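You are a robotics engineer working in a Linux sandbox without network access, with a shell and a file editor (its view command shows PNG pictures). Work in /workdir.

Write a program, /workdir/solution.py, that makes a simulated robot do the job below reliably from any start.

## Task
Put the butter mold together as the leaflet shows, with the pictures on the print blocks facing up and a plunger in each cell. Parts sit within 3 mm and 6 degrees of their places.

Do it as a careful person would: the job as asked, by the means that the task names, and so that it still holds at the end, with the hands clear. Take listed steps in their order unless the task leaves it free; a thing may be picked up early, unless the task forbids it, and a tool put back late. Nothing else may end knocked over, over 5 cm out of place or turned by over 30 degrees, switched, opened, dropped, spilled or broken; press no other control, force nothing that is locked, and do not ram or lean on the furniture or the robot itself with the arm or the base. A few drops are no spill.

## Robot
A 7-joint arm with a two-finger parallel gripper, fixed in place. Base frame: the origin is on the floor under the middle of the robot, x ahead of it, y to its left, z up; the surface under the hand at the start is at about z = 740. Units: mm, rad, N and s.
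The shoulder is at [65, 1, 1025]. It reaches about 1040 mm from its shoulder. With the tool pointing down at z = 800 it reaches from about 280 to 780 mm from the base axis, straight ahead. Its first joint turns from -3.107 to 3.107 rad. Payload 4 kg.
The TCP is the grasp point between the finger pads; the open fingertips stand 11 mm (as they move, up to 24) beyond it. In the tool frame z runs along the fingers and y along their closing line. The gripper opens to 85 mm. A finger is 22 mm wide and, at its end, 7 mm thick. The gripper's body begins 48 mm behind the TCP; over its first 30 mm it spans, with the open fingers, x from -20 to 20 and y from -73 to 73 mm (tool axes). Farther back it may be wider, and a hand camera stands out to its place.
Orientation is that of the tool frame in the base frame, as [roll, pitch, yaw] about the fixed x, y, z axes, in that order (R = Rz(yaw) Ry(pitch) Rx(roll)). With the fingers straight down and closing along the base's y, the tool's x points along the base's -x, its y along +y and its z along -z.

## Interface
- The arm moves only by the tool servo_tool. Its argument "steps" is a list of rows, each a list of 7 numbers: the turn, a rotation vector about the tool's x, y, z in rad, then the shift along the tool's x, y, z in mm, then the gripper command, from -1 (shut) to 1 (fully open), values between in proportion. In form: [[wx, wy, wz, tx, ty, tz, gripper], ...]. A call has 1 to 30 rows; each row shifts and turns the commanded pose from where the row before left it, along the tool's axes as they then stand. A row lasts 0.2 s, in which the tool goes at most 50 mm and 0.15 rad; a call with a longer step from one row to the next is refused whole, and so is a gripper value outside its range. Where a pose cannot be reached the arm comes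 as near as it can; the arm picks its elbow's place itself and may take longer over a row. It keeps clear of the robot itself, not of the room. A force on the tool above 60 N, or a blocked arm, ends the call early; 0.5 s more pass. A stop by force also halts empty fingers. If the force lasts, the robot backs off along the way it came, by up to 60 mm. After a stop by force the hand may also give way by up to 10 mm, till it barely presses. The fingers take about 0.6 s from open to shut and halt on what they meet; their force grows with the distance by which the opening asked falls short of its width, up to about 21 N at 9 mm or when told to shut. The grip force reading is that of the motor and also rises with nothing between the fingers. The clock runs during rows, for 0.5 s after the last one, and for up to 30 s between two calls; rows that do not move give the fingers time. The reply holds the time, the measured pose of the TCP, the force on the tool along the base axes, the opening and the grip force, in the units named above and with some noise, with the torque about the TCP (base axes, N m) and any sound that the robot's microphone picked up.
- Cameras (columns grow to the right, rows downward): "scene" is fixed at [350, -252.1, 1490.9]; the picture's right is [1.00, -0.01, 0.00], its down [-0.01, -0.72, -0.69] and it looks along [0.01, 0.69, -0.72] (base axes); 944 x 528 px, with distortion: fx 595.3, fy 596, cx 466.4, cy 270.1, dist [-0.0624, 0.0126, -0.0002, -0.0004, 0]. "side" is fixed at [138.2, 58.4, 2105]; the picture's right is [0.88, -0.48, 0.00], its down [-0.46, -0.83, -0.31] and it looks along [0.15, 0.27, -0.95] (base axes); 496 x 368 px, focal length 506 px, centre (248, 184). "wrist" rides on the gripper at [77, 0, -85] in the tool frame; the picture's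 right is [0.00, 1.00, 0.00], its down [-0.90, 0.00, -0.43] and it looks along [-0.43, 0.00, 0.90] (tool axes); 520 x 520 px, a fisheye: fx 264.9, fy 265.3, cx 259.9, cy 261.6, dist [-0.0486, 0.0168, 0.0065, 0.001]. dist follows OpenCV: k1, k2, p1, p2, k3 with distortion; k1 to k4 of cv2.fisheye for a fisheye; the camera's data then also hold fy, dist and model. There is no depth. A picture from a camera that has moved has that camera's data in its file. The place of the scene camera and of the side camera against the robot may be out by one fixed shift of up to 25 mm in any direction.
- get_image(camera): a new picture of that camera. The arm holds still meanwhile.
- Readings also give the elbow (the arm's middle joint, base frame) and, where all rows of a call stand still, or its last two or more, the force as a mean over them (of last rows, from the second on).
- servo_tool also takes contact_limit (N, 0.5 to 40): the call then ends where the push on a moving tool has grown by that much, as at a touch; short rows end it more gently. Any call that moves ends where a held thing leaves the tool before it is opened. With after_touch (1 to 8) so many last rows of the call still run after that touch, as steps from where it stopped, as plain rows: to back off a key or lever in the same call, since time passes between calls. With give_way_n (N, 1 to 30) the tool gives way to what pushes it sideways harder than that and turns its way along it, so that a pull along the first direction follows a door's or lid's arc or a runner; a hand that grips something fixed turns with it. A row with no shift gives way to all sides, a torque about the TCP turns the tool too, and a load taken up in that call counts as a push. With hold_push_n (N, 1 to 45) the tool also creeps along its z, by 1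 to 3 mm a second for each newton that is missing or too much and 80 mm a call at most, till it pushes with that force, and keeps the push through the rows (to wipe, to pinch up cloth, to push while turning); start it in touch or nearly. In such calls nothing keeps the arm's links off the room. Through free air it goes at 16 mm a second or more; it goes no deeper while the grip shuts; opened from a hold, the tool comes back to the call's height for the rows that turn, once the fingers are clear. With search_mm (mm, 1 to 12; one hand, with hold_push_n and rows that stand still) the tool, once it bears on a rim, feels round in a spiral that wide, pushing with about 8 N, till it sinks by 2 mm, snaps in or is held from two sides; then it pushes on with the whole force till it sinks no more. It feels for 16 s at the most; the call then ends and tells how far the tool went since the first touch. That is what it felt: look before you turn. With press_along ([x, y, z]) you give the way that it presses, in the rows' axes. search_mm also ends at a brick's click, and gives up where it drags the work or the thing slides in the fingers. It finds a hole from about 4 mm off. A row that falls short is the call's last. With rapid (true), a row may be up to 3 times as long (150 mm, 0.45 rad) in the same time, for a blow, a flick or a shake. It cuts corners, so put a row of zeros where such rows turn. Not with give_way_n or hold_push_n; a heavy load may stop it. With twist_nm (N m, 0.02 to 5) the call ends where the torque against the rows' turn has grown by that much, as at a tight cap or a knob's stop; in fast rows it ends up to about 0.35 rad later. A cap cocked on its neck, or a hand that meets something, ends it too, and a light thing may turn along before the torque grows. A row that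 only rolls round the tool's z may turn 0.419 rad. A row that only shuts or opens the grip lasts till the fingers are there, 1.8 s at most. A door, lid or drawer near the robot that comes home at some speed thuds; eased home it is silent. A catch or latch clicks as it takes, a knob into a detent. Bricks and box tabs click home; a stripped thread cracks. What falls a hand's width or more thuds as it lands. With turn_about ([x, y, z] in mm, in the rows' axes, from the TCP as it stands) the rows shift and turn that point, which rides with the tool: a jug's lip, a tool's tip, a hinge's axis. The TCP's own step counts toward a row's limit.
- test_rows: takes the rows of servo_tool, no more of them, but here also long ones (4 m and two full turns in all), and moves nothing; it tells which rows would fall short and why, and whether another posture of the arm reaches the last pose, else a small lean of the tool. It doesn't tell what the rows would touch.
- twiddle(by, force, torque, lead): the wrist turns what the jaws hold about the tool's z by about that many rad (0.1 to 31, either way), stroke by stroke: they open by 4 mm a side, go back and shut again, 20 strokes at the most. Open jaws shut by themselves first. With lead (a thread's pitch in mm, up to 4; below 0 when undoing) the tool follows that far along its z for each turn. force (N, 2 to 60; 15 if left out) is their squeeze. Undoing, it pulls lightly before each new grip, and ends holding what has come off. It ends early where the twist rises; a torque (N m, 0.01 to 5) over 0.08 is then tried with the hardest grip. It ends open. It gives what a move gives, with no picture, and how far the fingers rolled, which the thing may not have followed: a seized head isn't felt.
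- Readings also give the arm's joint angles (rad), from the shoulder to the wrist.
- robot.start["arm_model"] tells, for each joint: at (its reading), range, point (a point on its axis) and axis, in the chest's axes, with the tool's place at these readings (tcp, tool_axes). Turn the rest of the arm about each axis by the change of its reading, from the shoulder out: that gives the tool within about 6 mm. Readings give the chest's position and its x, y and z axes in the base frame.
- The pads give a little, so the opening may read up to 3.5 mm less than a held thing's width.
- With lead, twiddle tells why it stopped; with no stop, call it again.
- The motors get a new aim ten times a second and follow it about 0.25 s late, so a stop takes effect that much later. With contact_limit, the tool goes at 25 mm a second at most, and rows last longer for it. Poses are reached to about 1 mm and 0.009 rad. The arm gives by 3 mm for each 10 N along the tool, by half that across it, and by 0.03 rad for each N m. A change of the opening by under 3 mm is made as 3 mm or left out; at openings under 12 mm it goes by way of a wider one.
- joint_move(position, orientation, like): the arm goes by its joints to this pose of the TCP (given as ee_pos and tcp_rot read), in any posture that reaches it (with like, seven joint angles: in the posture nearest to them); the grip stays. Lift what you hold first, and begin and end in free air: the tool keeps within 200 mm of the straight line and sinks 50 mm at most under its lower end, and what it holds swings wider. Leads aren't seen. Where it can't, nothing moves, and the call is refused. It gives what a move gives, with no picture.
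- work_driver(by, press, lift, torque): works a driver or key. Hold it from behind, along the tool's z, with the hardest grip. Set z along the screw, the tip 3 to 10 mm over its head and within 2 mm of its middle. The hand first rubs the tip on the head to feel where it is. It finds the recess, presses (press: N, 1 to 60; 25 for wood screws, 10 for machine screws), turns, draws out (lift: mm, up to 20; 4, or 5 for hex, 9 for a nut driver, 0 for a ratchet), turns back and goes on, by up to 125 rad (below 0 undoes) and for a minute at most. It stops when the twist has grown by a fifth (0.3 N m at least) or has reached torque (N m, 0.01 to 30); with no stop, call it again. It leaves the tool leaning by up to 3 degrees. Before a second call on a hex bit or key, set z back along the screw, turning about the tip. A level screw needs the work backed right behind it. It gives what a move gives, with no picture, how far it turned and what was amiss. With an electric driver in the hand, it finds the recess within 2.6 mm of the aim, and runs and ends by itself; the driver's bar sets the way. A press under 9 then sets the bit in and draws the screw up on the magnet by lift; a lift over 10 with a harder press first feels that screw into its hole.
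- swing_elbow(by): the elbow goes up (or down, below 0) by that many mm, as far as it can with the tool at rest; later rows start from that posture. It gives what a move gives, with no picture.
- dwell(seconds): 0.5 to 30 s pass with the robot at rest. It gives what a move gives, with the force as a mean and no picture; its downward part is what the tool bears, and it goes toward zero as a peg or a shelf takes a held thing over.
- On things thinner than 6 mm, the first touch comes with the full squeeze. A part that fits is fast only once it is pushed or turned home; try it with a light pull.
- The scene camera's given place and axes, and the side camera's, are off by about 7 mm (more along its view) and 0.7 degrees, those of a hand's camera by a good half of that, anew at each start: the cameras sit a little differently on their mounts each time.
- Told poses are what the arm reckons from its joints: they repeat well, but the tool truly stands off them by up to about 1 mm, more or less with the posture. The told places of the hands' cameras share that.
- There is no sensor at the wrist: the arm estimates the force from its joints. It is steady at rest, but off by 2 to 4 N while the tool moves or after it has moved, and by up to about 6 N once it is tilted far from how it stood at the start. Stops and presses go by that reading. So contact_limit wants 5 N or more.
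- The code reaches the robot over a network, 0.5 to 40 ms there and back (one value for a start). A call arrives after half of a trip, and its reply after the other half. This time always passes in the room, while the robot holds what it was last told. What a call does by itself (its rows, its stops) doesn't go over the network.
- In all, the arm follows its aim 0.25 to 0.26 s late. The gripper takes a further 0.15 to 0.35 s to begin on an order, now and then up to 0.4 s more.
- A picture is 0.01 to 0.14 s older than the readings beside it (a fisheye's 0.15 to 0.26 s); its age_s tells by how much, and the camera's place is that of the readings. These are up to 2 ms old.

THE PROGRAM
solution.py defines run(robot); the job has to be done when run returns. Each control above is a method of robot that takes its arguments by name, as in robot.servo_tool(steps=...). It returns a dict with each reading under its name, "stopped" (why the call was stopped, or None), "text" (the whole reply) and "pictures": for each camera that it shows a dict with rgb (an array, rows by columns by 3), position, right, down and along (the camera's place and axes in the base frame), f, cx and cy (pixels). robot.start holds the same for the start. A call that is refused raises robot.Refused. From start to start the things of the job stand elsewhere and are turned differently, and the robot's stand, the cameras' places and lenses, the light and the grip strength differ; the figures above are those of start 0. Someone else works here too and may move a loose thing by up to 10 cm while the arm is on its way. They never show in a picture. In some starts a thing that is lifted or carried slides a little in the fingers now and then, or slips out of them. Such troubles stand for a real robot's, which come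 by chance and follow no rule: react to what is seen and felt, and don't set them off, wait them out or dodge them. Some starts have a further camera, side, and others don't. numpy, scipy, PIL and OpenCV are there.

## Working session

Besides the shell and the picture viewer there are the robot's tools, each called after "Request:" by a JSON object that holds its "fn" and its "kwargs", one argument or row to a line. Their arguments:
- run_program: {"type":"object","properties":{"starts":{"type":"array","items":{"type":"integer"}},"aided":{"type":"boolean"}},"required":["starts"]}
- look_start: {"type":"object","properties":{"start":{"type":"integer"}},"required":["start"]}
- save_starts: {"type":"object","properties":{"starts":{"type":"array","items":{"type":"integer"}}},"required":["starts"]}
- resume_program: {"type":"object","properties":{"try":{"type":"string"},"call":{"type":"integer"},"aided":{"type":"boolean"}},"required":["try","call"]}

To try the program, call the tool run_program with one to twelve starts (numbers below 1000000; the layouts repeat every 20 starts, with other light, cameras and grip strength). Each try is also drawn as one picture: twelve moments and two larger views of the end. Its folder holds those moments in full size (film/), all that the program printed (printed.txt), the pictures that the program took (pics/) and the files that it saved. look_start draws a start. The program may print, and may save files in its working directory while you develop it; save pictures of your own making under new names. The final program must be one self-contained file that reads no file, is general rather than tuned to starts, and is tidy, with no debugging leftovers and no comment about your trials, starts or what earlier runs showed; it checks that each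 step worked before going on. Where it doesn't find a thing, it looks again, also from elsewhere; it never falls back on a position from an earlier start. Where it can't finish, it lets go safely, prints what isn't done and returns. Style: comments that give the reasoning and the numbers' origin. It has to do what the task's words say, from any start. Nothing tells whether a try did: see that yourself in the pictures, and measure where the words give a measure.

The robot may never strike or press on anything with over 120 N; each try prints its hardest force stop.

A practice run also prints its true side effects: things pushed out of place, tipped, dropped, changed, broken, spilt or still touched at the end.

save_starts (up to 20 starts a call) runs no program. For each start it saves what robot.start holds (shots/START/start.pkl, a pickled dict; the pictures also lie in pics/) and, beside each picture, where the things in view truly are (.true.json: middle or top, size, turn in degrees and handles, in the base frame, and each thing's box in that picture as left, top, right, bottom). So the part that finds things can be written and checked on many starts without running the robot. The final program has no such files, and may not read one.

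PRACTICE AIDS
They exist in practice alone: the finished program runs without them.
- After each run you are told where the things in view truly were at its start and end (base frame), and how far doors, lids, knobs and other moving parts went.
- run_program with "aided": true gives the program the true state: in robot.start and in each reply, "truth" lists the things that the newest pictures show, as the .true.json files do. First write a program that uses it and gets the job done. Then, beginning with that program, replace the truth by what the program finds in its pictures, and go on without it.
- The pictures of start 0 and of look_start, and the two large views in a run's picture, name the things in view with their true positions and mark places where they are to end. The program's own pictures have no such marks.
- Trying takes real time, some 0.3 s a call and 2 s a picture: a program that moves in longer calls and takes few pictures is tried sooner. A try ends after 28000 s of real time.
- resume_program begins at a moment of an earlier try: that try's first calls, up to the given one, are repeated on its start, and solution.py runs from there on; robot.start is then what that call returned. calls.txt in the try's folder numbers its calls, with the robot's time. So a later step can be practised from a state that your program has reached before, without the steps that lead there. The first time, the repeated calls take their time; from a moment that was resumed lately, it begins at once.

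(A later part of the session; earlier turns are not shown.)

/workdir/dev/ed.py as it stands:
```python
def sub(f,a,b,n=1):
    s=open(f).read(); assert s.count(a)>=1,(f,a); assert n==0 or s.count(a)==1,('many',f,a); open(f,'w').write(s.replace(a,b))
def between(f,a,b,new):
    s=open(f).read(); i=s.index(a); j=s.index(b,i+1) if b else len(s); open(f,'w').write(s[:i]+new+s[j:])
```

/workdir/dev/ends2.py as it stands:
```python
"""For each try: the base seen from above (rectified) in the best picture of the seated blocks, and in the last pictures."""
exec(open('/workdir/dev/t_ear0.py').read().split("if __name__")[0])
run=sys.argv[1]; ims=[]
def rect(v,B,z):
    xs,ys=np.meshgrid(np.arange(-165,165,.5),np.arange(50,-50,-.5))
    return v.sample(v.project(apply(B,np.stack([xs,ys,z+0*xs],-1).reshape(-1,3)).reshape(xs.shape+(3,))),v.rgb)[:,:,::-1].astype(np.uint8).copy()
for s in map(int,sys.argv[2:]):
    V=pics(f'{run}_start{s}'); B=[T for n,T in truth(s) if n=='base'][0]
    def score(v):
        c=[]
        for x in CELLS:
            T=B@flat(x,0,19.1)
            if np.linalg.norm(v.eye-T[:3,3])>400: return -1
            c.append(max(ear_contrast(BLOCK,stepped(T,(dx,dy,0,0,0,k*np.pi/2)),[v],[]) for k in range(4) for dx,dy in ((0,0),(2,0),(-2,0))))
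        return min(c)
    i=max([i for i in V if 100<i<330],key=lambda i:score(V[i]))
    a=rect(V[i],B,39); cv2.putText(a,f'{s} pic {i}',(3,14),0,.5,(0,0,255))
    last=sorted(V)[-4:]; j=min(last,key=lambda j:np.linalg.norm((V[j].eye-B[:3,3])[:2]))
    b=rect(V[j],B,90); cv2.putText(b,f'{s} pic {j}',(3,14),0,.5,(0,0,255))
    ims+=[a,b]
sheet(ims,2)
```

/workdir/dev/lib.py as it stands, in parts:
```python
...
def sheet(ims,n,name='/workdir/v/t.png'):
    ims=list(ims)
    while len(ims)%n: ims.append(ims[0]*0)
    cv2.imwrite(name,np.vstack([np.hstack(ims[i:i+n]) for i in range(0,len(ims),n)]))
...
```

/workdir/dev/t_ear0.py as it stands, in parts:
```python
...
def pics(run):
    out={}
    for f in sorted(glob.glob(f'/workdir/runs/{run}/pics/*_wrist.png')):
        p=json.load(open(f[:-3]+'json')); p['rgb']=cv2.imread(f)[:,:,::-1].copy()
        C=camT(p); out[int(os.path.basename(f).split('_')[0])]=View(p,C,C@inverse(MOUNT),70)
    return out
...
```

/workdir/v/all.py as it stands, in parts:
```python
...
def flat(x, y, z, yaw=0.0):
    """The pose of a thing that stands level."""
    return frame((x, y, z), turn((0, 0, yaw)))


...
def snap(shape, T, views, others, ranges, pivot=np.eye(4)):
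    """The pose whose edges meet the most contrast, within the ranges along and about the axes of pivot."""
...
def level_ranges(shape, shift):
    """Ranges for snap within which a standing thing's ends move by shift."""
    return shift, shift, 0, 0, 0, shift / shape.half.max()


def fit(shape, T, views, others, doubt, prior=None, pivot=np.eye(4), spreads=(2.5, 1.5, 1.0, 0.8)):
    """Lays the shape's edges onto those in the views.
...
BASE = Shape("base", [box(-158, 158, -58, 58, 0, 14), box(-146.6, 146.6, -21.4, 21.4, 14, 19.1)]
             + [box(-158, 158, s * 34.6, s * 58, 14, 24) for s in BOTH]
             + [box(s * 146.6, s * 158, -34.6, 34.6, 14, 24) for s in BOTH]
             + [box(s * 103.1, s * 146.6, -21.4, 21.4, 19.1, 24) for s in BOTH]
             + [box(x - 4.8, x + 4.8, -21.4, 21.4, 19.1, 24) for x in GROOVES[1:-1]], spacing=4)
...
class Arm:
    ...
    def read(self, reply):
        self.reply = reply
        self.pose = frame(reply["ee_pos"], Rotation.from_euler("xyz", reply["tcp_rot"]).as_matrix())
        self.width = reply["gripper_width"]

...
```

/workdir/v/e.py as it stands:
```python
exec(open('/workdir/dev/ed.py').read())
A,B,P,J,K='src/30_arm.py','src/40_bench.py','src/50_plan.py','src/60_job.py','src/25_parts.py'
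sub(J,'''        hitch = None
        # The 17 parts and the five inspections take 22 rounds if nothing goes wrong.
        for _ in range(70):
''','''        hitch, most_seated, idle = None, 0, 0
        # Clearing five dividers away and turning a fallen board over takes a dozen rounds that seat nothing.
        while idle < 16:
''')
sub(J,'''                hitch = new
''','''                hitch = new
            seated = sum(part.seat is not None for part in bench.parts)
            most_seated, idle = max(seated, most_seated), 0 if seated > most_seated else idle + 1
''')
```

View /workdir/v/t.png

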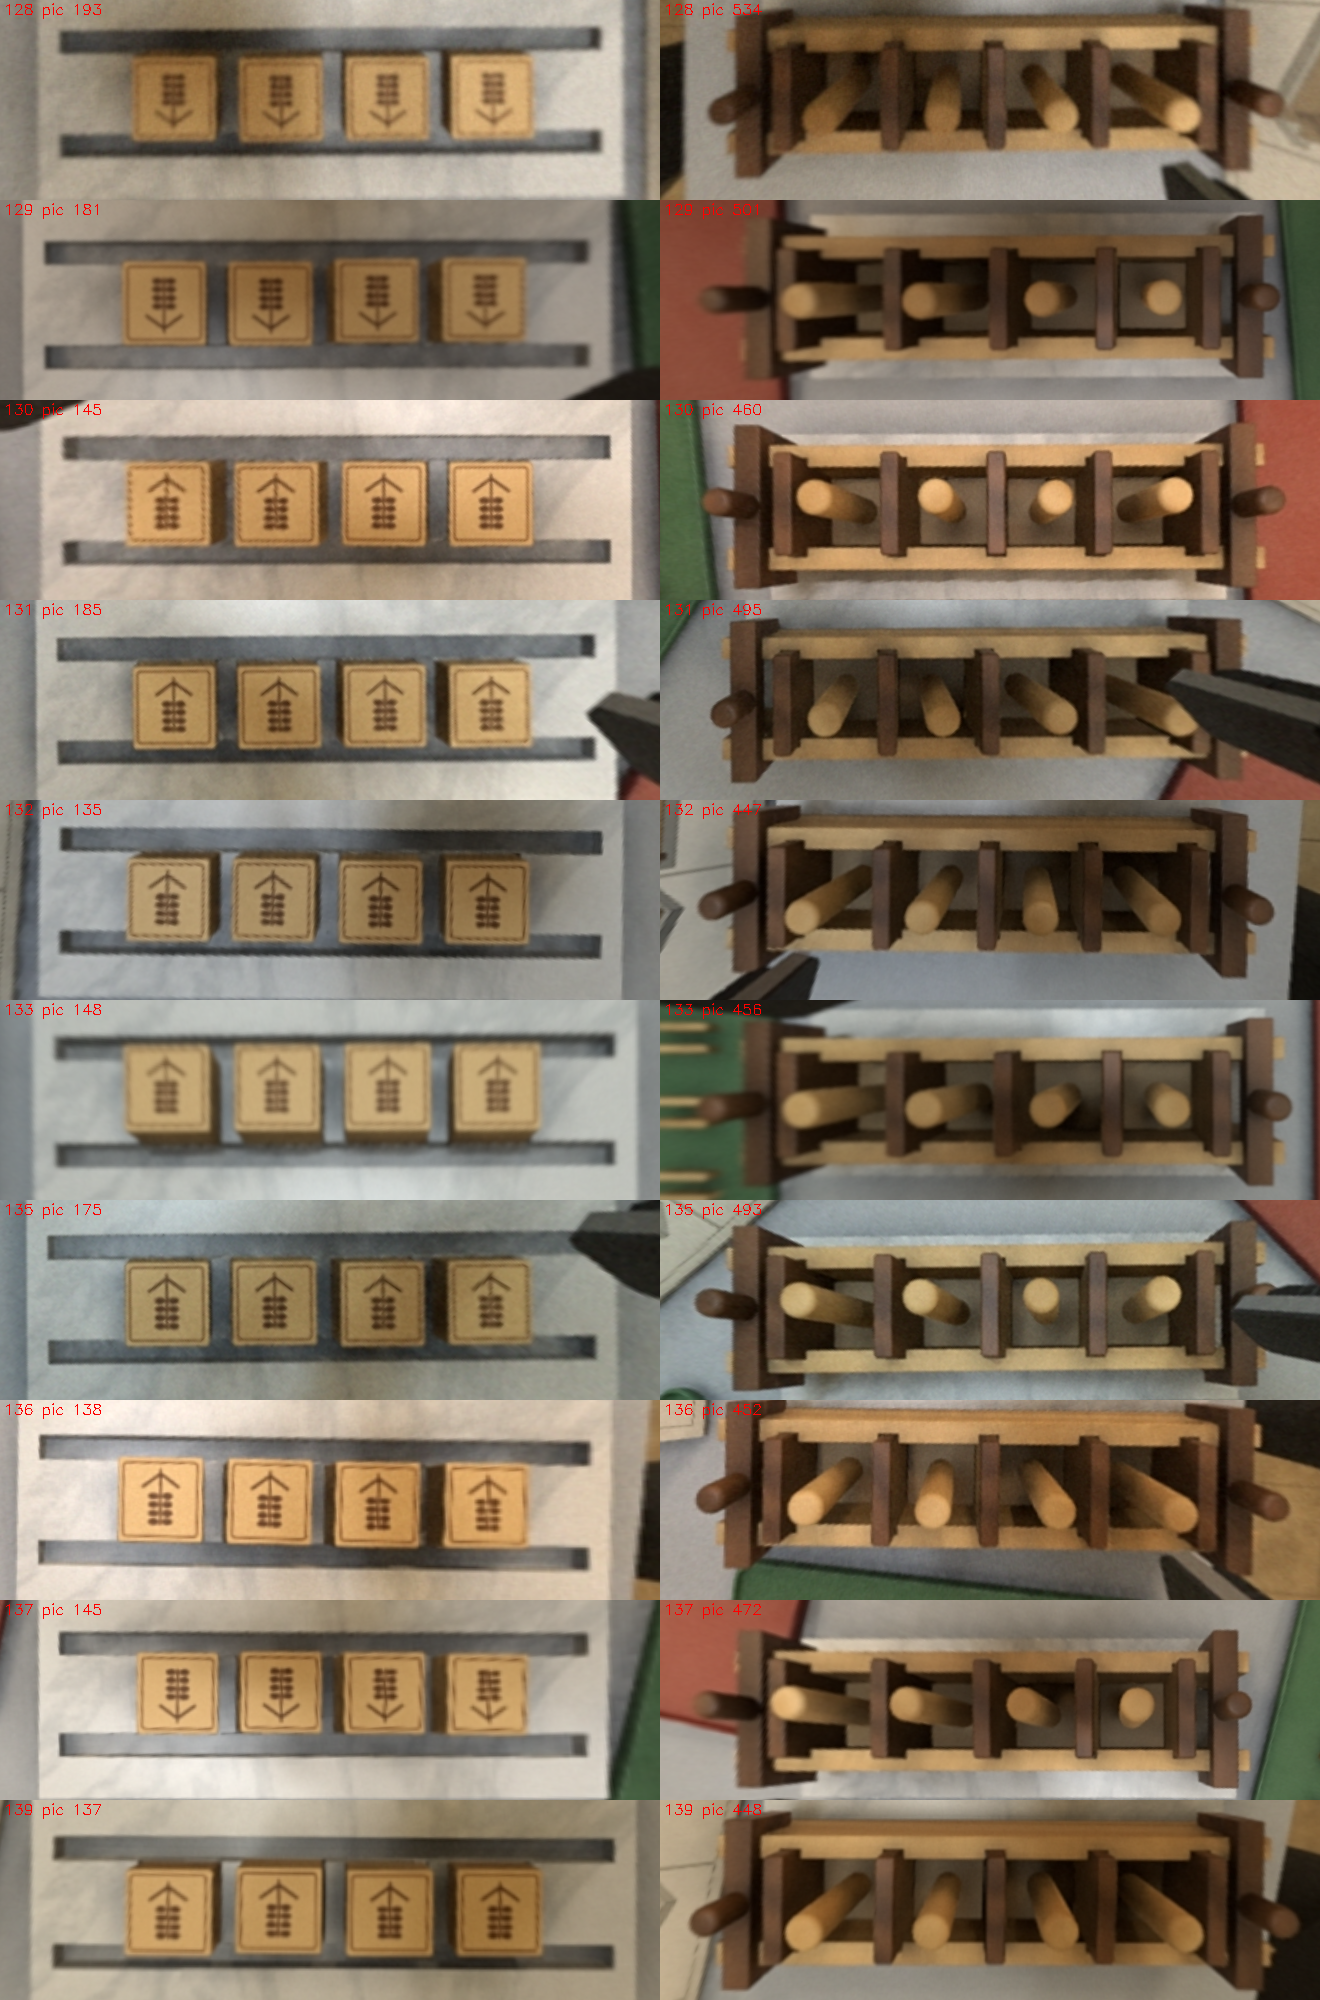

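Request:
{"fn": "run_program", "kwargs": {
  "starts": [140,141,142,143,144,145,146,147,154,158]
}}

```text
start 140: the program ran to its end; ended at 775 s after 445 calls; force stops 0; side effects: none; picture: runs/058_start140/film.png
truly, at the start (base frame, mm): marble mold base middle [281.0, 454.0, 752.0], turned 1.0 degrees; print block middle [360.0, 209.0, 754.0], turned -42.0 degrees; print block middle [408.0, 261.0, 754.0], turned -42.0 degrees; print block middle [455.0, 312.0, 754.0], turned -42.0 degrees; print block middle [674.0, 396.0, 750.0], turned 118.0 degrees; grooved side board middle [-9.0, 739.0, 775.0], turned 45.0 degrees; grooved side board middle [33.0, 697.0, 775.0], turned 45.0 degrees; mold divider middle [13.0, 562.0, 777.0], turned 45.0 degrees; mold divider middle [52.0, 601.0, 777.0], turned 45.0 degrees; mold divider middle [90.0, 640.0, 777.0], turned 45.0 degrees; mold divider middle [129.0, 680.0, 777.0], turned 45.0 degrees; mold divider middle [168.0, 719.0, 777.0], turned 45.0 degrees; mold clamp middle [655.0, 303.0, 767.0], turned -134.0 degrees; mold clamp middle [568.0, 228.0, 771.0], turned 164.0 degrees; butter plunger middle [418.0, 156.0, 780.0], turned -42.0 degrees; butter plunger middle [471.0, 235.0, 780.0], turned -155.0 degrees
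truly, at the end (base frame, mm): marble mold base middle [281.0, 454.0, 752.0], turned 1.0 degrees; print block middle [363.0, 456.0, 769.0], turned 1.0 degrees; print block middle [200.0, 452.0, 769.0], turned 2.0 degrees; print block middle [254.0, 454.0, 769.0], turned 2.0 degrees; print block middle [309.0, 455.0, 769.0], turned 1.0 degrees; grooved side board middle [281.0, 482.0, 785.0], turned -179.0 degrees; grooved side board middle [282.0, 426.0, 785.0], turned 1.0 degrees; mold divider middle [389.0, 457.0, 797.0], turned 1.0 degrees; mold divider middle [335.0, 456.0, 797.0], turned 1.0 degrees; mold divider middle [281.0, 455.0, 797.0], turned 2.0 degrees; mold divider middle [227.0, 453.0, 797.0], turned 1.0 degrees; mold divider middle [173.0, 452.0, 797.0], turned 1.0 degrees; mold clamp middle [151.0, 451.0, 815.0], turned 1.0 degrees; mold clamp middle [413.0, 457.0, 815.0], turned -179.0 degrees; butter plunger middle [255.0, 454.0, 815.0], turned 2.0 degrees; butter plunger middle [200.0, 453.0, 815.0], turned -88.0 degrees

start 141: the program ran to its end; ended at 804 s after 438 calls; force stops 0; side effects: none; picture: runs/058_start141/film.png
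truly, at the start (base frame, mm): marble mold base middle [437.0, 477.0, 752.0], turned -51.0 degrees; print block middle [479.0, 175.0, 754.0], turned -45.0 degrees; print block middle [529.0, 225.0, 754.0], turned -45.0 degrees; print block middle [578.0, 274.0, 754.0], turned -45.0 degrees; print block middle [710.0, 370.0, 750.0], turned 68.0 degrees; grooved side board middle [99.0, 715.0, 775.0], turned 41.0 degrees; grooved side board middle [138.0, 670.0, 775.0], turned 41.0 degrees; mold divider middle [107.0, 537.0, 777.0], turned 41.0 degrees; mold divider middle [149.0, 573.0, 777.0], turned 41.0 degrees; mold divider middle [191.0, 609.0, 777.0], turned 41.0 degrees; mold divider middle [232.0, 645.0, 777.0], turned 41.0 degrees; mold divider middle [274.0, 681.0, 777.0], turned 41.0 degrees; mold clamp middle [585.0, 103.0, 771.0], turned 132.0 degrees; mold clamp middle [706.0, 190.0, 771.0], turned -45.0 degrees; butter plunger middle [535.0, 120.0, 780.0], turned -45.0 degrees; butter plunger middle [584.0, 170.0, 780.0], turned -45.0 degrees
truly, at the end (base frame, mm): marble mold base middle [390.0, 454.0, 752.0], turned -61.0 degrees; print block middle [403.0, 430.0, 769.0], turned 119.0 degrees; print block middle [351.0, 524.0, 769.0], turned 119.0 degrees; print block middle [377.0, 477.0, 769.0], turned 119.0 degrees; print block middle [429.0, 383.0, 769.0], turned 119.0 degrees; grooved side board middle [415.0, 468.0, 785.0], turned 119.0 degrees; grooved side board middle [366.0, 441.0, 785.0], turned -61.0 degrees; mold divider middle [443.0, 359.0, 797.0], turned -61.0 degrees; mold divider middle [417.0, 407.0, 797.0], turned -61.0 degrees; mold divider middle [364.0, 501.0, 797.0], turned -61.0 degrees; mold divider middle [390.0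, 454.0, 797.0], turned -61.0 degrees; mold divider middle [338.0, 549.0, 797.0], turned -61.0 degrees; mold clamp middle [327.0, 568.0, 815.0], turned 119.0 degrees; mold clamp middle [453.0, 339.0, 815.0], turned -61.0 degrees; butter plunger middle [352.0, 525.0, 815.0], turned 29.0 degrees; butter plunger middle [378.0, 478.0, 815.0], turned 29.0 degrees

start 142: the program ran to its end; ended at 754 s after 416 calls; force stops 0; side effects: none; picture: runs/058_start142/film.png
truly, at the start (base frame, mm): marble mold base middle [458.0, 417.0, 752.0], turned -48.0 degrees; print block middle [509.0, 137.0, 754.0], turned -47.0 degrees; print block middle [560.0, 185.0, 754.0], turned -47.0 degrees; print block middle [611.0, 233.0, 754.0], turned -47.0 degrees; print block middle [775.0, 309.0, 750.0], turned -100.0 degrees; grooved side board middle [136.0, 664.0, 775.0], turned 43.0 degrees; grooved side board middle [177.0, 620.0, 775.0], turned 43.0 degrees; mold divider middle [152.0, 487.0, 777.0], turned 43.0 degrees; mold divider middle [192.0, 524.0, 777.0], turned 43.0 degrees; mold divider middle [232.0, 562.0, 777.0], turned 43.0 degrees; mold divider middle [272.0, 600.0, 777.0], turned 43.0 degrees; mold divider middle [312.0, 638.0, 777.0], turned 43.0 degrees; mold clamp middle [679.0, 48.0, 769.0], turned 73.0 degrees; mold clamp middle [736.0, 144.0, 771.0], turned -47.0 degrees; butter plunger middle [547.0, 89.0, 780.0], turned 141.0 degrees; butter plunger middle [613.0, 128.0, 780.0], turned -47.0 degrees
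truly, at the end (base frame, mm): marble mold base middle [458.0, 417.0, 752.0], turned -48.0 degrees; print block middle [476.0, 397.0, 769.0], turned 132.0 degrees; print block middle [404.0, 477.0, 769.0], turned 132.0 degrees; print block middle [441.0, 437.0, 769.0], turned 132.0 degrees; print block middle [512.0, 357.0, 769.0], turned 132.0 degrees; grooved side board middle [438.0, 399.0, 785.0], turned -48.0 degrees; grooved side board middle [480.0, 436.0, 785.0], turned 132.0 degrees; mold divider middle [531.0, 337.0, 797.0], turned -48.0 degrees; mold divider middle [495.0, 377.0, 797.0], turned -48.0 degrees; mold divider middle [423.0, 458.0, 797.0], turned -48.0 degrees; mold divider middle [459.0, 417.0, 797.0], turned -48.0 degrees; mold divider middle [386.0, 498.0, 797.0], turned -48.0 degrees; mold clamp middle [372.0, 515.0, 815.0], turned 132.0 degrees; mold clamp middle [546.0, 320.0, 815.0], turned -48.0 degrees; butter plunger middle [404.0, 479.0, 815.0], turned -138.0 degrees; butter plunger middle [477.0, 398.0, 815.0], turned -48.0 degrees

start 143: the program ran to its end; ended at 792 s after 451 calls; force stops 0; side effects: none; picture: runs/058_start143/film.png
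truly, at the start (base frame, mm): marble mold base middle [490.0, 313.0, 752.0], turned 23.0 degrees; print block middle [550.0, 105.0, 754.0], turned -45.0 degrees; print block middle [600.0, 154.0, 754.0], turned -45.0 degrees; print block middle [649.0, 204.0, 754.0], turned -45.0 degrees; print block middle [699.0, 253.0, 754.0], turned -45.0 degrees; grooved side board middle [180.0, 584.0, 775.0], turned 51.0 degrees; grooved side board middle [226.0, 546.0, 775.0], turned 51.0 degrees; mold divider middle [219.0, 410.0, 777.0], turned 51.0 degrees; mold divider middle [253.0, 453.0, 777.0], turned 51.0 degrees; mold divider middle [288.0, 496.0, 777.0], turned 51.0 degrees; mold divider middle [323.0, 538.0, 777.0], turned 51.0 degrees; mold divider middle [358.0, 581.0, 777.0], turned 51.0 degrees; mold clamp middle [684.0, 27.0, 771.0], turned -45.0 degrees; mold clamp middle [807.0, 150.0, 771.0], turned 175.0 degrees; butter plunger middle [601.0, 37.0, 780.0], turned -77.0 degrees; butter plunger middle [655.0, 99.0, 780.0], turned -45.0 degrees
truly, at the end (base frame, mm): marble mold base middle [490.0, 313.0, 752.0], turned 23.0 degrees; print block middle [415.0, 282.0, 769.0], turned 23.0 degrees; print block middle [466.0, 303.0, 769.0], turned 23.0 degrees; print block middle [515.0, 323.0, 769.0], turned 23.0 degrees; print block middle [565.0, 344.0, 769.0], turned 22.0 degrees; grooved side board middle [479.0, 339.0, 785.0], turned -158.0 degrees; grooved side board middle [501.0, 287.0, 785.0], turned 23.0 degrees; mold divider middle [590.0, 355.0, 797.0], turned 22.0 degrees; mold divider middle [390.0, 272.0, 797.0], turned 23.0 degrees; mold divider middle [490.0, 313.0, 797.0], turned 23.0 degrees; mold divider middle [440.0, 293.0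, 797.0], turned 22.0 degrees; mold divider middle [540.0, 334.0, 797.0], turned 23.0 degrees; mold clamp middle [369.0, 263.0, 815.0], turned 23.0 degrees; mold clamp middle [611.0, 363.0, 815.0], turned -157.0 degrees; butter plunger middle [565.0, 345.0, 815.0], turned -67.0 degrees; butter plunger middle [415.0, 282.0, 815.0], turned 23.0 degrees
Hitch: a divider is not where it was
Hitch: a clamp is not where it was

start 144: the program ran to its end; ended at 853 s after 466 calls; force stops 0; side effects: none; picture: runs/058_start144/film.png
truly, at the start (base frame, mm): marble mold base middle [561.0, -32.0, 752.0], turned -90.0 degrees; print block middle [363.0, -265.0, 754.0], turned -90.0 degrees; print block middle [433.0, -265.0, 754.0], turned -90.0 degrees; print block middle [503.0, -265.0, 754.0], turned -90.0 degrees; print block middle [651.0, -264.0, 750.0], turned -154.0 degrees; grooved side board middle [466.0, 376.0, 775.0], turned 4.0 degrees; grooved side board middle [470.0, 316.0, 775.0], turned 4.0 degrees; mold divider middle [366.0, 229.0, 777.0], turned 4.0 degrees; mold divider middle [421.0, 233.0, 777.0], turned 4.0 degrees; mold divider middle [475.0, 236.0, 777.0], turned 4.0 degrees; mold divider middle [530.0, 240.0, 777.0], turned 4.0 degrees; mold divider middle [585.0, 243.0, 777.0], turned 4.0 degrees; mold clamp middle [369.0, -401.0, 771.0], turned 71.0 degrees; mold clamp middle [588.0, -449.0, 769.0], turned 82.0 degrees; butter plunger middle [363.0, -343.0, 780.0], turned -90.0 degrees; butter plunger middle [467.0, -430.0, 780.0], turned -27.0 degrees
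truly, at the end (base frame, mm): marble mold base middle [561.0, -32.0, 752.0], turned -90.0 degrees; print block middle [561.0, -59.0, 769.0], turned 90.0 degrees; print block middle [560.0, 49.0, 769.0], turned 90.0 degrees; print block middle [561.0, -5.0, 769.0], turned 90.0 degrees; print block middle [561.0, -113.0, 769.0], turned 90.0 degrees; grooved side board middle [533.0, -32.0, 785.0], turned -90.0 degrees; grooved side board middle [589.0, -32.0, 785.0], turned 90.0 degrees; mold divider middle [561.0, -86.0, 797.0], turned -90.0 degrees; mold divider middle [561.0, -140.0, 797.0], turned -91.0 degrees; mold divider middle [560.0, 76.0, 797.0], turned -90.0 degrees; mold divider middle [561.0, -32.0, 797.0], turned -91.0 degrees; mold divider middle [560.0, 22.0, 797.0], turned -90.0 degrees; mold clamp middle [561.0, -163.0, 815.0], turned 90.0 degrees; mold clamp middle [560.0, 99.0, 815.0], turned 90.0 degrees; butter plunger middle [560.0, 48.0, 815.0], turned -1.0 degrees; butter plunger middle [561.0, -113.0, 815.0], turned 0.0 degrees
Hitch: a block slipped out
Hitch: a block slipped out

start 145: the program ran to its end; ended at 836 s after 450 calls; force stops 0; side effects: none; picture: runs/058_start145/film.png
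truly, at the start (base frame, mm): marble mold base middle [523.0, -68.0, 752.0], turned 83.0 degrees; print block middle [363.0, -315.0, 754.0], turned -90.0 degrees; print block middle [433.0, -315.0, 754.0], turned -90.0 degrees; print block middle [503.0, -315.0, 754.0], turned -90.0 degrees; print block middle [756.0, -389.0, 750.0], turned 162.0 degrees; grooved side board middle [483.0, 337.0, 775.0], turned -3.0 degrees; grooved side board middle [479.0, 277.0, 775.0], turned -3.0 degrees; mold divider middle [365.0, 204.0, 777.0], turned -3.0 degrees; mold divider middle [420.0, 200.0, 777.0], turned -3.0 degrees; mold divider middle [475.0, 197.0, 777.0], turned -3.0 degrees; mold divider middle [529.0, 194.0, 777.0], turned -3.0 degrees; mold divider middle [584.0, 190.0, 777.0], turned -3.0 degrees; mold clamp middle [486.0, -496.0, 771.0], turned -90.0 degrees; mold clamp middle [533.0, -465.0, 771.0], turned -90.0 degrees; butter plunger middle [363.0, -393.0, 780.0], turned -90.0 degrees; butter plunger middle [433.0, -393.0, 780.0], turned -90.0 degrees
truly, at the end (base frame, mm): marble mold base middle [523.0, -68.0, 752.0], turned 83.0 degrees; print block middle [533.0, 13.0, 769.0], turned 84.0 degrees; print block middle [526.0, -41.0, 769.0], turned 83.0 degrees; print block middle [520.0, -95.0, 769.0], turned 83.0 degrees; print block middle [514.0, -148.0, 769.0], turned 83.0 degrees; grooved side board middle [496.0, -65.0, 785.0], turned -97.0 degrees; grooved side board middle [551.0, -71.0, 785.0], turned 83.0 degrees; mold divider middle [511.0, -175.0, 797.0], turned -97.0 degrees; mold divider middle [518.0, -122.0, 797.0], turned -97.0 degrees; mold divider middle [524.0, -68.0, 797.0], turned -96.0 degrees; mold divider middle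 [530.0, -15.0, 797.0], turned -97.0 degrees; mold divider middle [536.0, 40.0, 797.0], turned -97.0 degrees; mold clamp middle [538.0, 62.0, 815.0], turned -97.0 degrees; mold clamp middle [508.0, -199.0, 815.0], turned -97.0 degrees; butter plunger middle [533.0, 12.0, 815.0], turned -7.0 degrees; butter plunger middle [527.0, -42.0, 815.0], turned -6.0 degrees

start 146: the program ran to its end; ended at 799 s after 444 calls; force stops 0; side effects: none; picture: runs/058_start146/film.png
truly, at the start (base frame, mm): marble mold base middle [471.0, 332.0, 752.0], turned 63.0 degrees; print block middle [582.0, 65.0, 754.0], turned -48.0 degrees; print block middle [633.0, 112.0, 754.0], turned -48.0 degrees; print block middle [685.0, 159.0, 754.0], turned -48.0 degrees; print block middle [748.0, 202.0, 754.0], turned 67.0 degrees; grooved side board middle [200.0, 564.0, 775.0], turned 58.0 degrees; grooved side board middle [251.0, 531.0, 775.0], turned 58.0 degrees; mold divider middle [259.0, 396.0, 777.0], turned 58.0 degrees; mold divider middle [289.0, 442.0, 777.0], turned 58.0 degrees; mold divider middle [318.0, 488.0, 777.0], turned 58.0 degrees; mold divider middle [348.0, 535.0, 777.0], turned 58.0 degrees; mold divider middle [377.0, 581.0, 777.0], turned 58.0 degrees; mold clamp middle [885.0, 114.0, 767.0], turned 31.0 degrees; mold clamp middle [833.0, 82.0, 771.0], turned 79.0 degrees; butter plunger middle [634.0, 7.0, 780.0], turned -48.0 degrees; butter plunger middle [712.0, 20.0, 780.0], turned 140.0 degrees
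truly, at the end (base frame, mm): marble mold base middle [471.0, 332.0, 752.0], turned 63.0 degrees; print block middle [508.0, 405.0, 769.0], turned 64.0 degrees; print block middle [483.0, 357.0, 769.0], turned 63.0 degrees; print block middle [459.0, 309.0, 769.0], turned 63.0 degrees; print block middle [435.0, 260.0, 769.0], turned 63.0 degrees; grooved side board middle [446.0, 345.0, 785.0], turned -117.0 degrees; grooved side board middle [496.0, 320.0, 785.0], turned 63.0 degrees; mold divider middle [447.0, 284.0, 797.0], turned 63.0 degrees; mold divider middle [471.0, 332.0, 797.0], turned 63.0 degrees; mold divider middle [495.0, 381.0, 797.0], turned 63.0 degrees; mold divider middle [519.0, 430.0, 797.0], turned 63.0 degrees; mold divider middle [423.0, 236.0, 797.0], turned 63.0 degrees; mold clamp middle [530.0, 449.0, 815.0], turned 63.0 degrees; mold clamp middle [413.0, 216.0, 815.0], turned 63.0 degrees; butter plunger middle [435.0, 261.0, 815.0], turned -27.0 degrees; butter plunger middle [459.0, 308.0, 815.0], turned 153.0 degrees

start 147: the program ran to its end; ended at 812 s after 448 calls; force stops 0; side effects: none; picture: runs/058_start147/film.png
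truly, at the start (base frame, mm): marble mold base middle [434.0, 386.0, 752.0], turned -143.0 degrees; print block middle [479.0, 175.0, 754.0], turned -45.0 degrees; print block middle [529.0, 225.0, 754.0], turned -45.0 degrees; print block middle [578.0, 274.0, 754.0], turned -45.0 degrees; print block middle [757.0, 418.0, 750.0], turned 156.0 degrees; grooved side board middle [110.0, 672.0, 775.0], turned 42.0 degrees; grooved side board middle [151.0, 627.0, 775.0], turned 42.0 degrees; mold divider middle [123.0, 494.0, 777.0], turned 42.0 degrees; mold divider middle [164.0, 531.0, 777.0], turned 42.0 degrees; mold divider middle [204.0, 568.0, 777.0], turned 42.0 degrees; mold divider middle [245.0, 605.0, 777.0], turned 42.0 degrees; mold divider middle [286.0, 642.0, 777.0], turned 42.0 degrees; mold clamp middle [643.0, 111.0, 771.0], turned 0.0 degrees; mold clamp middle [763.0, 204.0, 769.0], turned 57.0 degrees; butter plunger middle [535.0, 120.0, 780.0], turned -45.0 degrees; butter plunger middle [584.0, 170.0, 780.0], turned -45.0 degrees
truly, at the end (base frame, mm): marble mold base middle [434.0, 386.0, 752.0], turned -143.0 degrees; print block middle [370.0, 337.0, 769.0], turned 37.0 degrees; print block middle [413.0, 370.0, 769.0], turned 37.0 degrees; print block middle [456.0, 402.0, 769.0], turned 37.0 degrees; print block middle [499.0, 435.0, 769.0], turned 37.0 degrees; grooved side board middle [417.0, 408.0, 785.0], turned -143.0 degrees; grooved side board middle [451.0, 364.0, 785.0], turned 37.0 degrees; mold divider middle [520.0, 451.0, 797.0], turned 37.0 degrees; mold divider middle [477.0, 418.0, 797.0], turned 37.0 degrees; mold divider middle [434.0, 386.0, 797.0], turned 37.0 degrees; mold divider middle [391.0, 353.0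, 797.0], turned 37.0 degrees; mold divider middle [348.0, 321.0, 797.0], turned 37.0 degrees; mold clamp middle [329.0, 307.0, 815.0], turned 37.0 degrees; mold clamp middle [538.0, 465.0, 815.0], turned 37.0 degrees; butter plunger middle [369.0, 337.0, 815.0], turned -53.0 degrees; butter plunger middle [413.0, 369.0, 815.0], turned -52.0 degrees

start 154: the program ran to its end; ended at 804 s after 450 calls; force stops 0; side effects: none; picture: runs/058_start154/film.png
truly, at the start (base frame, mm): marble mold base middle [322.0, 442.0, 752.0], turned -141.0 degrees; print block middle [508.0, 138.0, 754.0], turned -42.0 degrees; print block middle [555.0, 190.0, 754.0], turned -42.0 degrees; print block middle [602.0, 241.0, 754.0], turned -42.0 degrees; print block middle [728.0, 323.0, 750.0], turned -96.0 degrees; grooved side board middle [134.0, 669.0, 775.0], turned 45.0 degrees; grooved side board middle [177.0, 626.0, 775.0], turned 45.0 degrees; mold divider middle [156.0, 492.0, 777.0], turned 45.0 degrees; mold divider middle [194.0, 531.0, 777.0], turned 45.0 degrees; mold divider middle [233.0, 570.0, 777.0], turned 45.0 degrees; mold divider middle [272.0, 609.0, 777.0], turned 45.0 degrees; mold divider middle [311.0, 648.0, 777.0], turned 45.0 degrees; mold clamp middle [645.0, 66.0, 771.0], turned -42.0 degrees; mold clamp middle [785.0, 217.0, 769.0], turned 105.0 degrees; butter plunger middle [565.0, 85.0, 780.0], turned -42.0 degrees; butter plunger middle [612.0, 137.0, 780.0], turned -42.0 degrees
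truly, at the end (base frame, mm): marble mold base middle [322.0, 442.0, 752.0], turned -141.0 degrees; print block middle [259.0, 391.0, 769.0], turned 39.0 degrees; print block middle [301.0, 426.0, 769.0], turned 39.0 degrees; print block middle [343.0, 460.0, 769.0], turned 39.0 degrees; print block middle [385.0, 494.0, 769.0], turned 39.0 degrees; grooved side board middle [304.0, 465.0, 785.0], turned -141.0 degrees; grooved side board middle [340.0, 421.0, 785.0], turned 39.0 degrees; mold divider middle [363.0, 478.0, 797.0], turned 39.0 degrees; mold divider middle [280.0, 409.0, 797.0], turned 39.0 degrees; mold divider middle [321.0, 443.0, 797.0], turned 39.0 degrees; mold divider middle [238.0, 375.0, 797.0], turned 39.0 degrees; mold divider middle [405.0, 512.0, 797.0], turned 39.0 degrees; mold clamp middle [221.0, 360.0, 815.0], turned 39.0 degrees; mold clamp middle [423.0, 526.0, 815.0], turned 39.0 degrees; butter plunger middle [260.0, 392.0, 815.0], turned 40.0 degrees; butter plunger middle [301.0, 426.0, 815.0], turned 39.0 degrees

start 158: the program ran to its end; ended at 804 s after 440 calls; force stops 0; side effects: none; picture: runs/058_start158/film.png
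truly, at the start (base frame, mm): marble mold base middle [425.0, 324.0, 752.0], turned -86.0 degrees; print block middle [504.0, 71.0, 754.0], turned -48.0 degrees; print block middle [556.0, 118.0, 754.0], turned -48.0 degrees; print block middle [608.0, 164.0, 754.0], turned -48.0 degrees; print block middle [762.0, 334.0, 750.0], turned 18.0 degrees; grooved side board middle [123.0, 581.0, 775.0], turned 42.0 degrees; grooved side board middle [163.0, 537.0, 775.0], turned 42.0 degrees; mold divider middle [136.0, 403.0, 777.0], turned 42.0 degrees; mold divider middle [176.0, 440.0, 777.0], turned 42.0 degrees; mold divider middle [217.0, 477.0, 777.0], turned 42.0 degrees; mold divider middle [258.0, 514.0, 777.0], turned 42.0 degrees; mold divider middle [298.0, 552.0, 777.0], turned 42.0 degrees; mold clamp middle [633.0, -53.0, 769.0], turned 43.0 degrees; mold clamp middle [727.0, 28.0, 769.0], turned -161.0 degrees; butter plunger middle [555.0, 13.0, 780.0], turned -48.0 degrees; butter plunger middle [608.0, 59.0, 780.0], turned -48.0 degrees
truly, at the end (base frame, mm): marble mold base middle [425.0, 324.0, 752.0], turned -86.0 degrees; print block middle [418.0, 405.0, 769.0], turned 94.0 degrees; print block middle [422.0, 351.0, 769.0], turned 94.0 degrees; print block middle [427.0, 297.0, 769.0], turned 94.0 degrees; print block middle [431.0, 243.0, 769.0], turned 94.0 degrees; grooved side board middle [397.0, 322.0, 785.0], turned -86.0 degrees; grooved side board middle [453.0, 326.0, 785.0], turned 94.0 degrees; mold divider middle [429.0, 270.0, 797.0], turned -86.0 degrees; mold divider middle [433.0, 216.0, 797.0], turned -86.0 degrees; mold divider middle [425.0, 324.0, 797.0], turned 94.0 degrees; mold divider middle [421.0, 377.0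, 797.0], turned 94.0 degrees; mold divider middle [417.0, 431.0, 797.0], turned 94.0 degrees; mold clamp middle [415.0, 454.0, 815.0], turned 94.0 degrees; mold clamp middle [435.0, 194.0, 815.0], turned -86.0 degrees; butter plunger middle [419.0, 404.0, 815.0], turned 4.0 degrees; butter plunger middle [423.0, 351.0, 815.0], turned 4.0 degrees
```

```bash
cd /workdir; export OMP_NUM_THREADS=1 OPENBLAS_NUM_THREADS=1; python3 dev/ends2.py 058 140 141 142 143 144 145 146 147 154 158; cp v/t.png v/ends_a.png; python3 - <<'EOF'
exec(open('/workdir/dev/t_ear0.py').read().split("if __name__")[0])
V=pics('058_start141'); B0=flat(437,477,740,np.radians(-51)); B1=flat(390,454,740,np.radians(-61))
for i,v in V.items():
    if i>110: break
    r=[]
    for B in (B0,B1):
        T=snap(BASE,B,[v],[],level_ranges(BASE,6)); T,a=fit(BASE,T,[v],[],(3,3,3,.02,.02,.02)); r.append(round(a,2))
    print(i,r,'tcp',np.rint(v.tool[:3,3]))
EOF
```

```text
0 [0.95, 0.25] tcp [ 336.  271. 1033.]
5 [0.99, 0.32] tcp [ 343.  324. 1090.]
7 [0.93, 0.3] tcp [ 456.  169. 1089.]
10 [0.88, 0.31] tcp [ 174.  415. 1090.]
14 [0.99, 0.14] tcp [439. 512. 900.]
17 [1.0, 0.1] tcp [361. 504. 890.]
19 [0.83, 0.12] tcp [453. 465. 880.]
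22 [0.15, 0.72] tcp [429. 453. 840.]
24 [0.11, 1.0] tcp [423. 489. 880.]
27 [0.14, 1.0] tcp [471. 487. 899.]
30 [0.14, 0.99] tcp [409. 441. 940.]
33 [0.2, 0.98] tcp [ 234.  393. 1089.]
35 [0.16, 0.99] tcp [ 388.  278. 1090.]
38 [0.28, 0.8] tcp [  46.  429. 1089.]
42 [0.1, 0.99] tcp [395. 491. 899.]
45 [0.12, 0.99] tcp [317. 480. 890.]
47 [0.15, 0.76] tcp [411. 444. 879.]
50 [0.13, 0.68] tcp [388. 432. 839.]
52 [0.16, 0.99] tcp [380. 468. 879.]
55 [0.15, 0.99] tcp [429. 467. 899.]
58 [0.13, 1.0] tcp [369. 420. 939.]
61 [0.22, 0.98] tcp [147. 601. 959.]
63 [0.27, 0.92] tcp [155. 659. 949.]
66 [0.19, 0.98] tcp [143. 571. 949.]
68 [0.22, 0.98] tcp [156. 660. 948.]
71 [0.16, 0.93] tcp [554. 179. 958.]
73 [0.17, 0.87] tcp [610. 200. 948.]
76 [0.17, 0.9] tcp [527. 170. 948.]
78 [0.18, 0.88] tcp [611. 200. 948.]
83 [0.32, 0.56] tcp [529. 225. 812.]
86 [0.12, 0.0] tcp [529. 225. 772.]
93 [0.15, 0.49] tcp [353. 524. 823.]
96 [0.15, 0.32] tcp [352. 525. 802.]
106 [0.23, 0.53] tcp [578. 273. 813.]
110 [0.2, 0.16] tcp [578. 273. 772.]
```

View /workdir/v/ends_a.png

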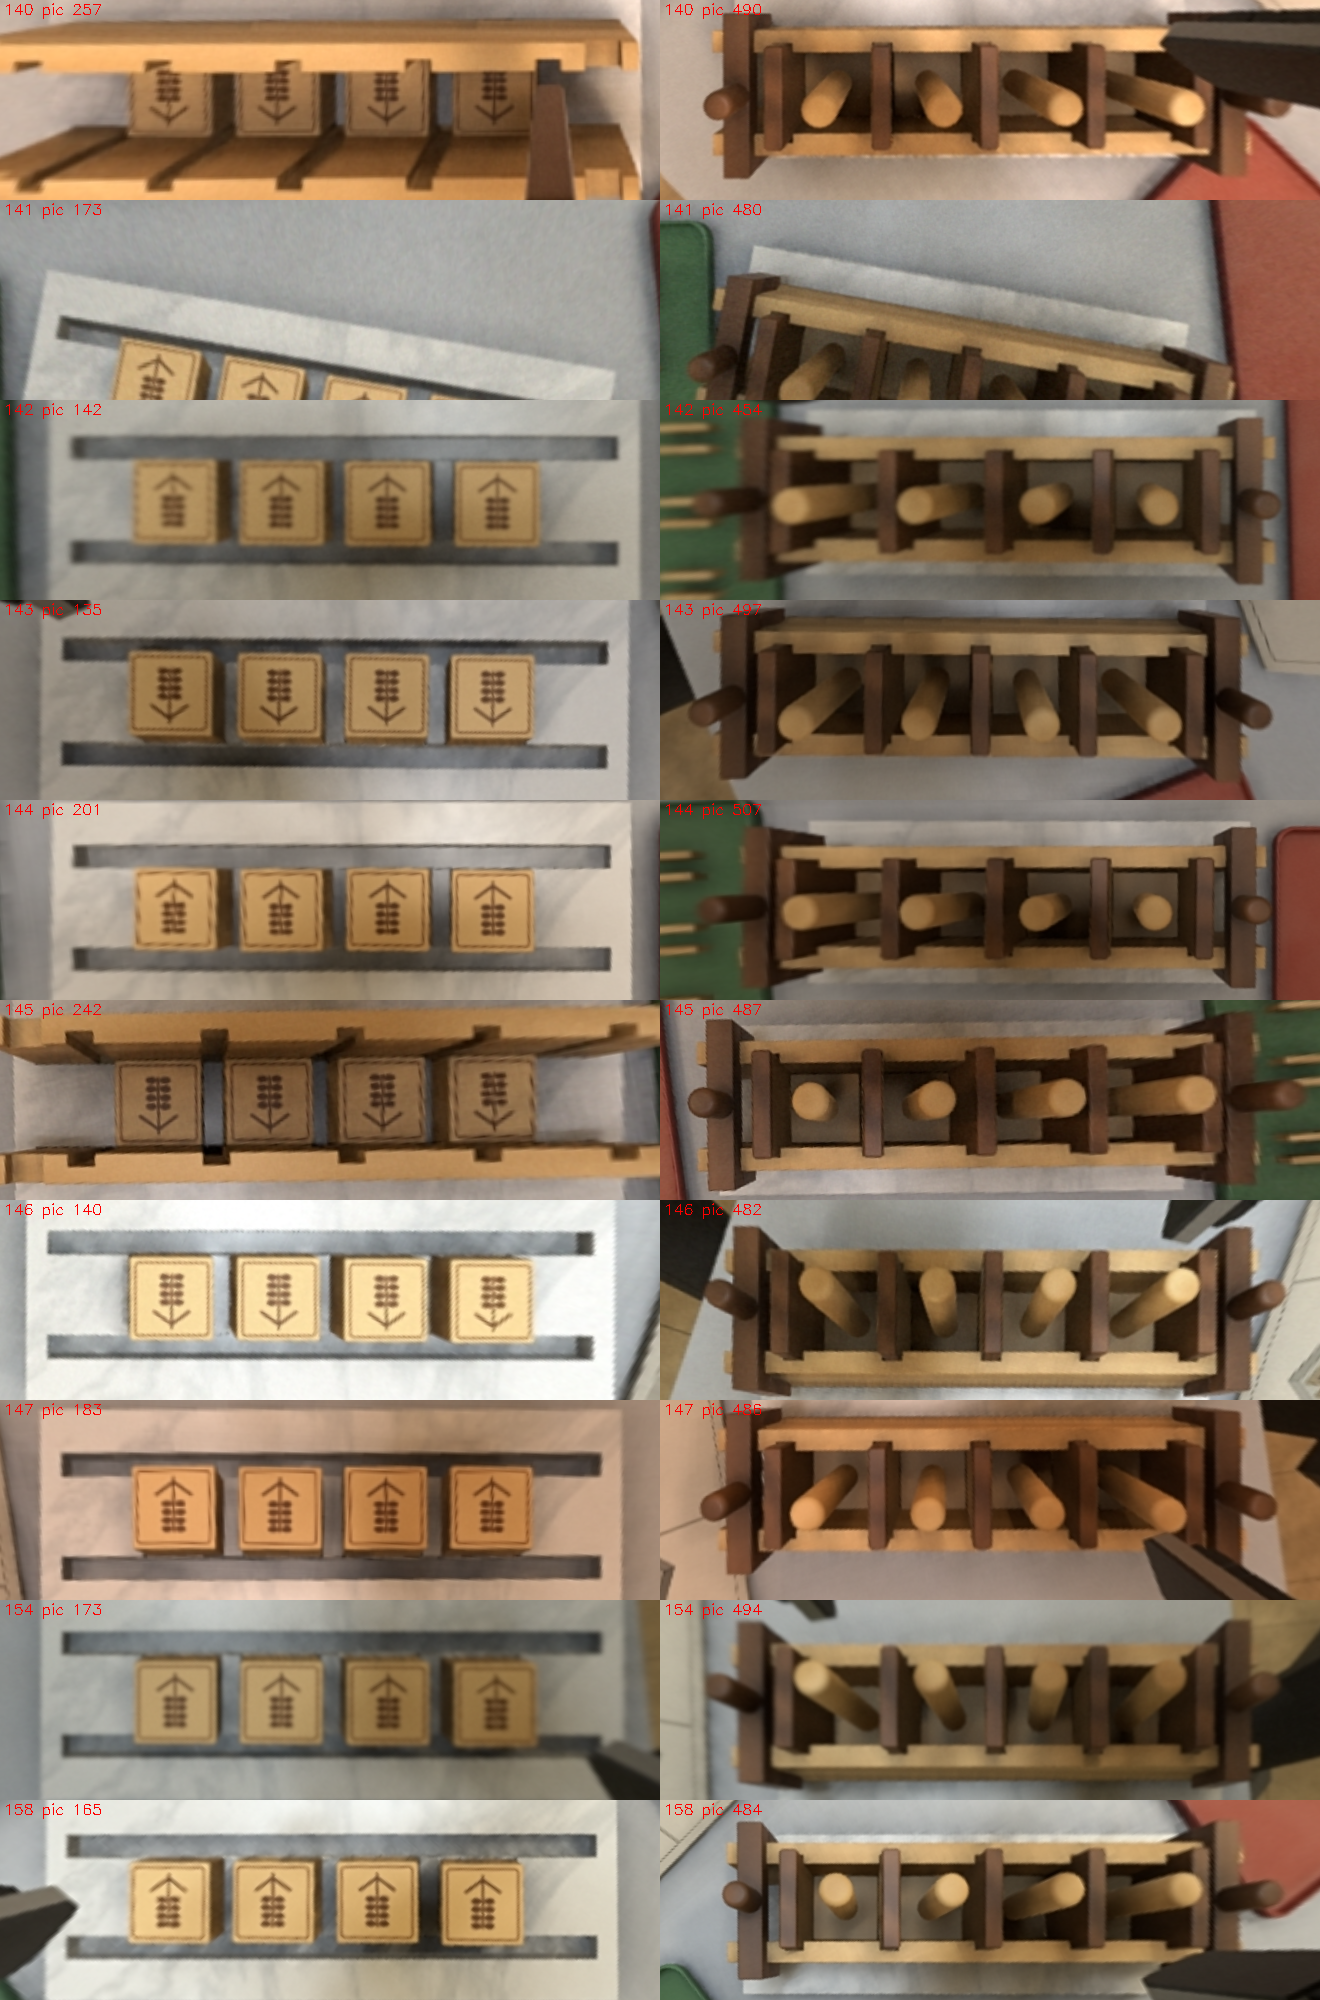

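View /workdir/runs/058_start141/film.png

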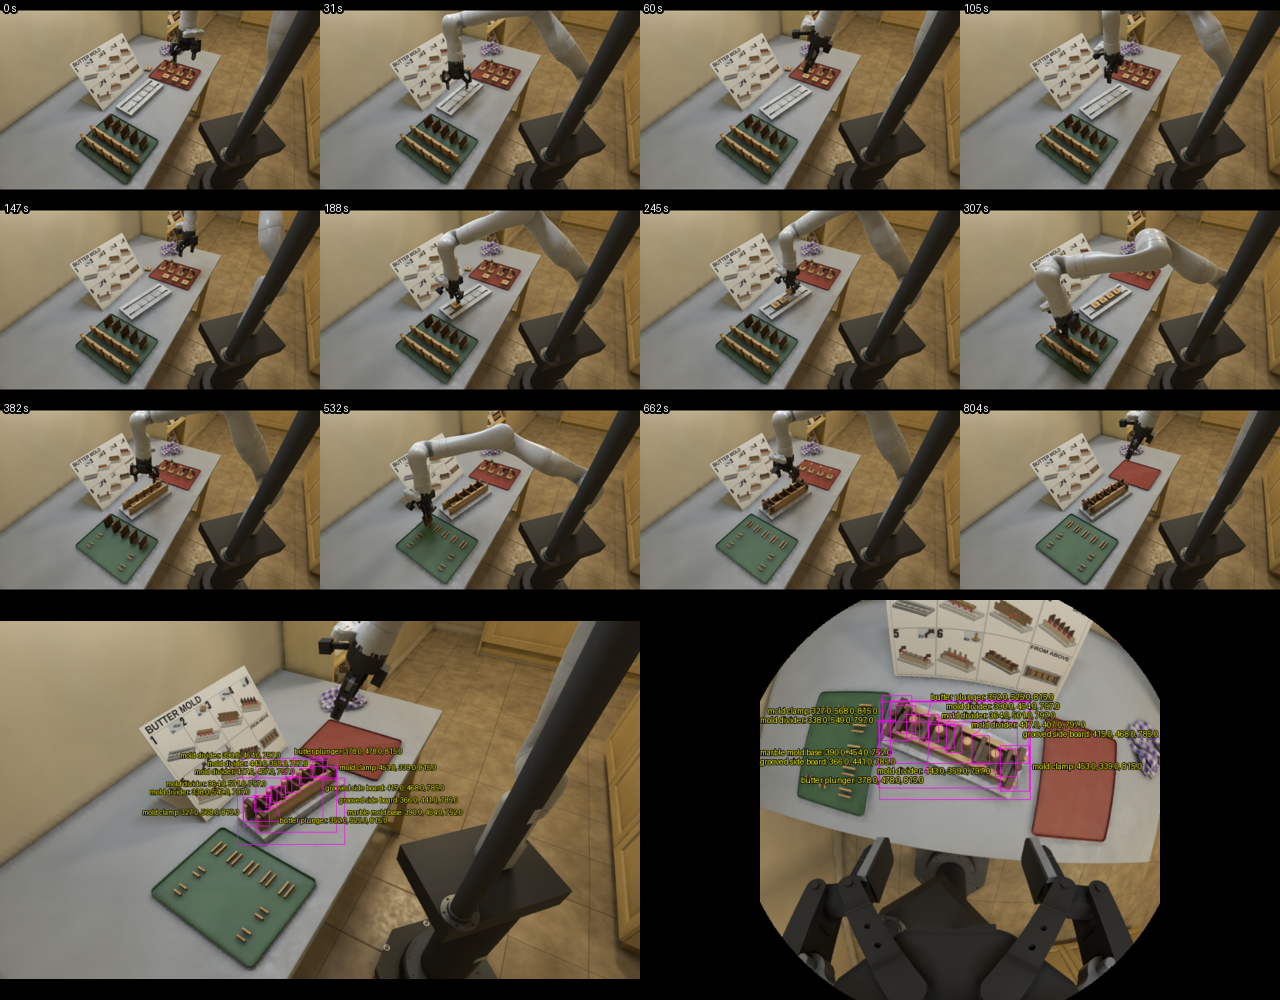

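```bash
cd /workdir; export OMP_NUM_THREADS=1 OPENBLAS_NUM_THREADS=1; sed "s/B=\[T for n,T in truth(s) if n=='base'\]\[0\]/B=flat(390,454,740,np.radians(-61))/" dev/ends2.py > v/e.py; python3 v/e.py 058 141; cp v/t.png v/ends_b.png; python3 - <<'EOF'
exec(open('/workdir/dev/t_ear0.py').read().split("if __name__")[0])
V=pics('058_start143'); keys=sorted(V)
# a search begins with a run of >=5 high views that follows a low one
z=[V[k].tool[2,3] for k in keys]
ims=[]
for j in range(20,len(keys)-6):
    if z[j]<875 and all(x>880 for x in z[j+1:j+7]):
        print(keys[j],np.rint(V[keys[j]].tool[:3,3]))
        for k in (keys[j],keys[j+3]):
            im=V[k].rgb[:,:,::-1].copy(); cv2.putText(im,str(k),(3,14),0,.5,(0,255,255)); ims.append(im)
sheet(ims,2,'/workdir/v/t2.png')
a=cv2.imread('/workdir/v/ends_b.png'); b=cv2.imread('/workdir/v/t2.png'); b=cv2.copyMakeBorder(b,0,0,0,a.shape[1]-b.shape[1],0)
cv2.imwrite('/workdir/v/t.png',np.vstack([a,b]))
EOF
```

```text
270 [356. 579. 863.]
314 [218. 409. 810.]
365 [789. 150. 848.]
388 [802. 148. 805.]
476 [760. 202. 823.]
```

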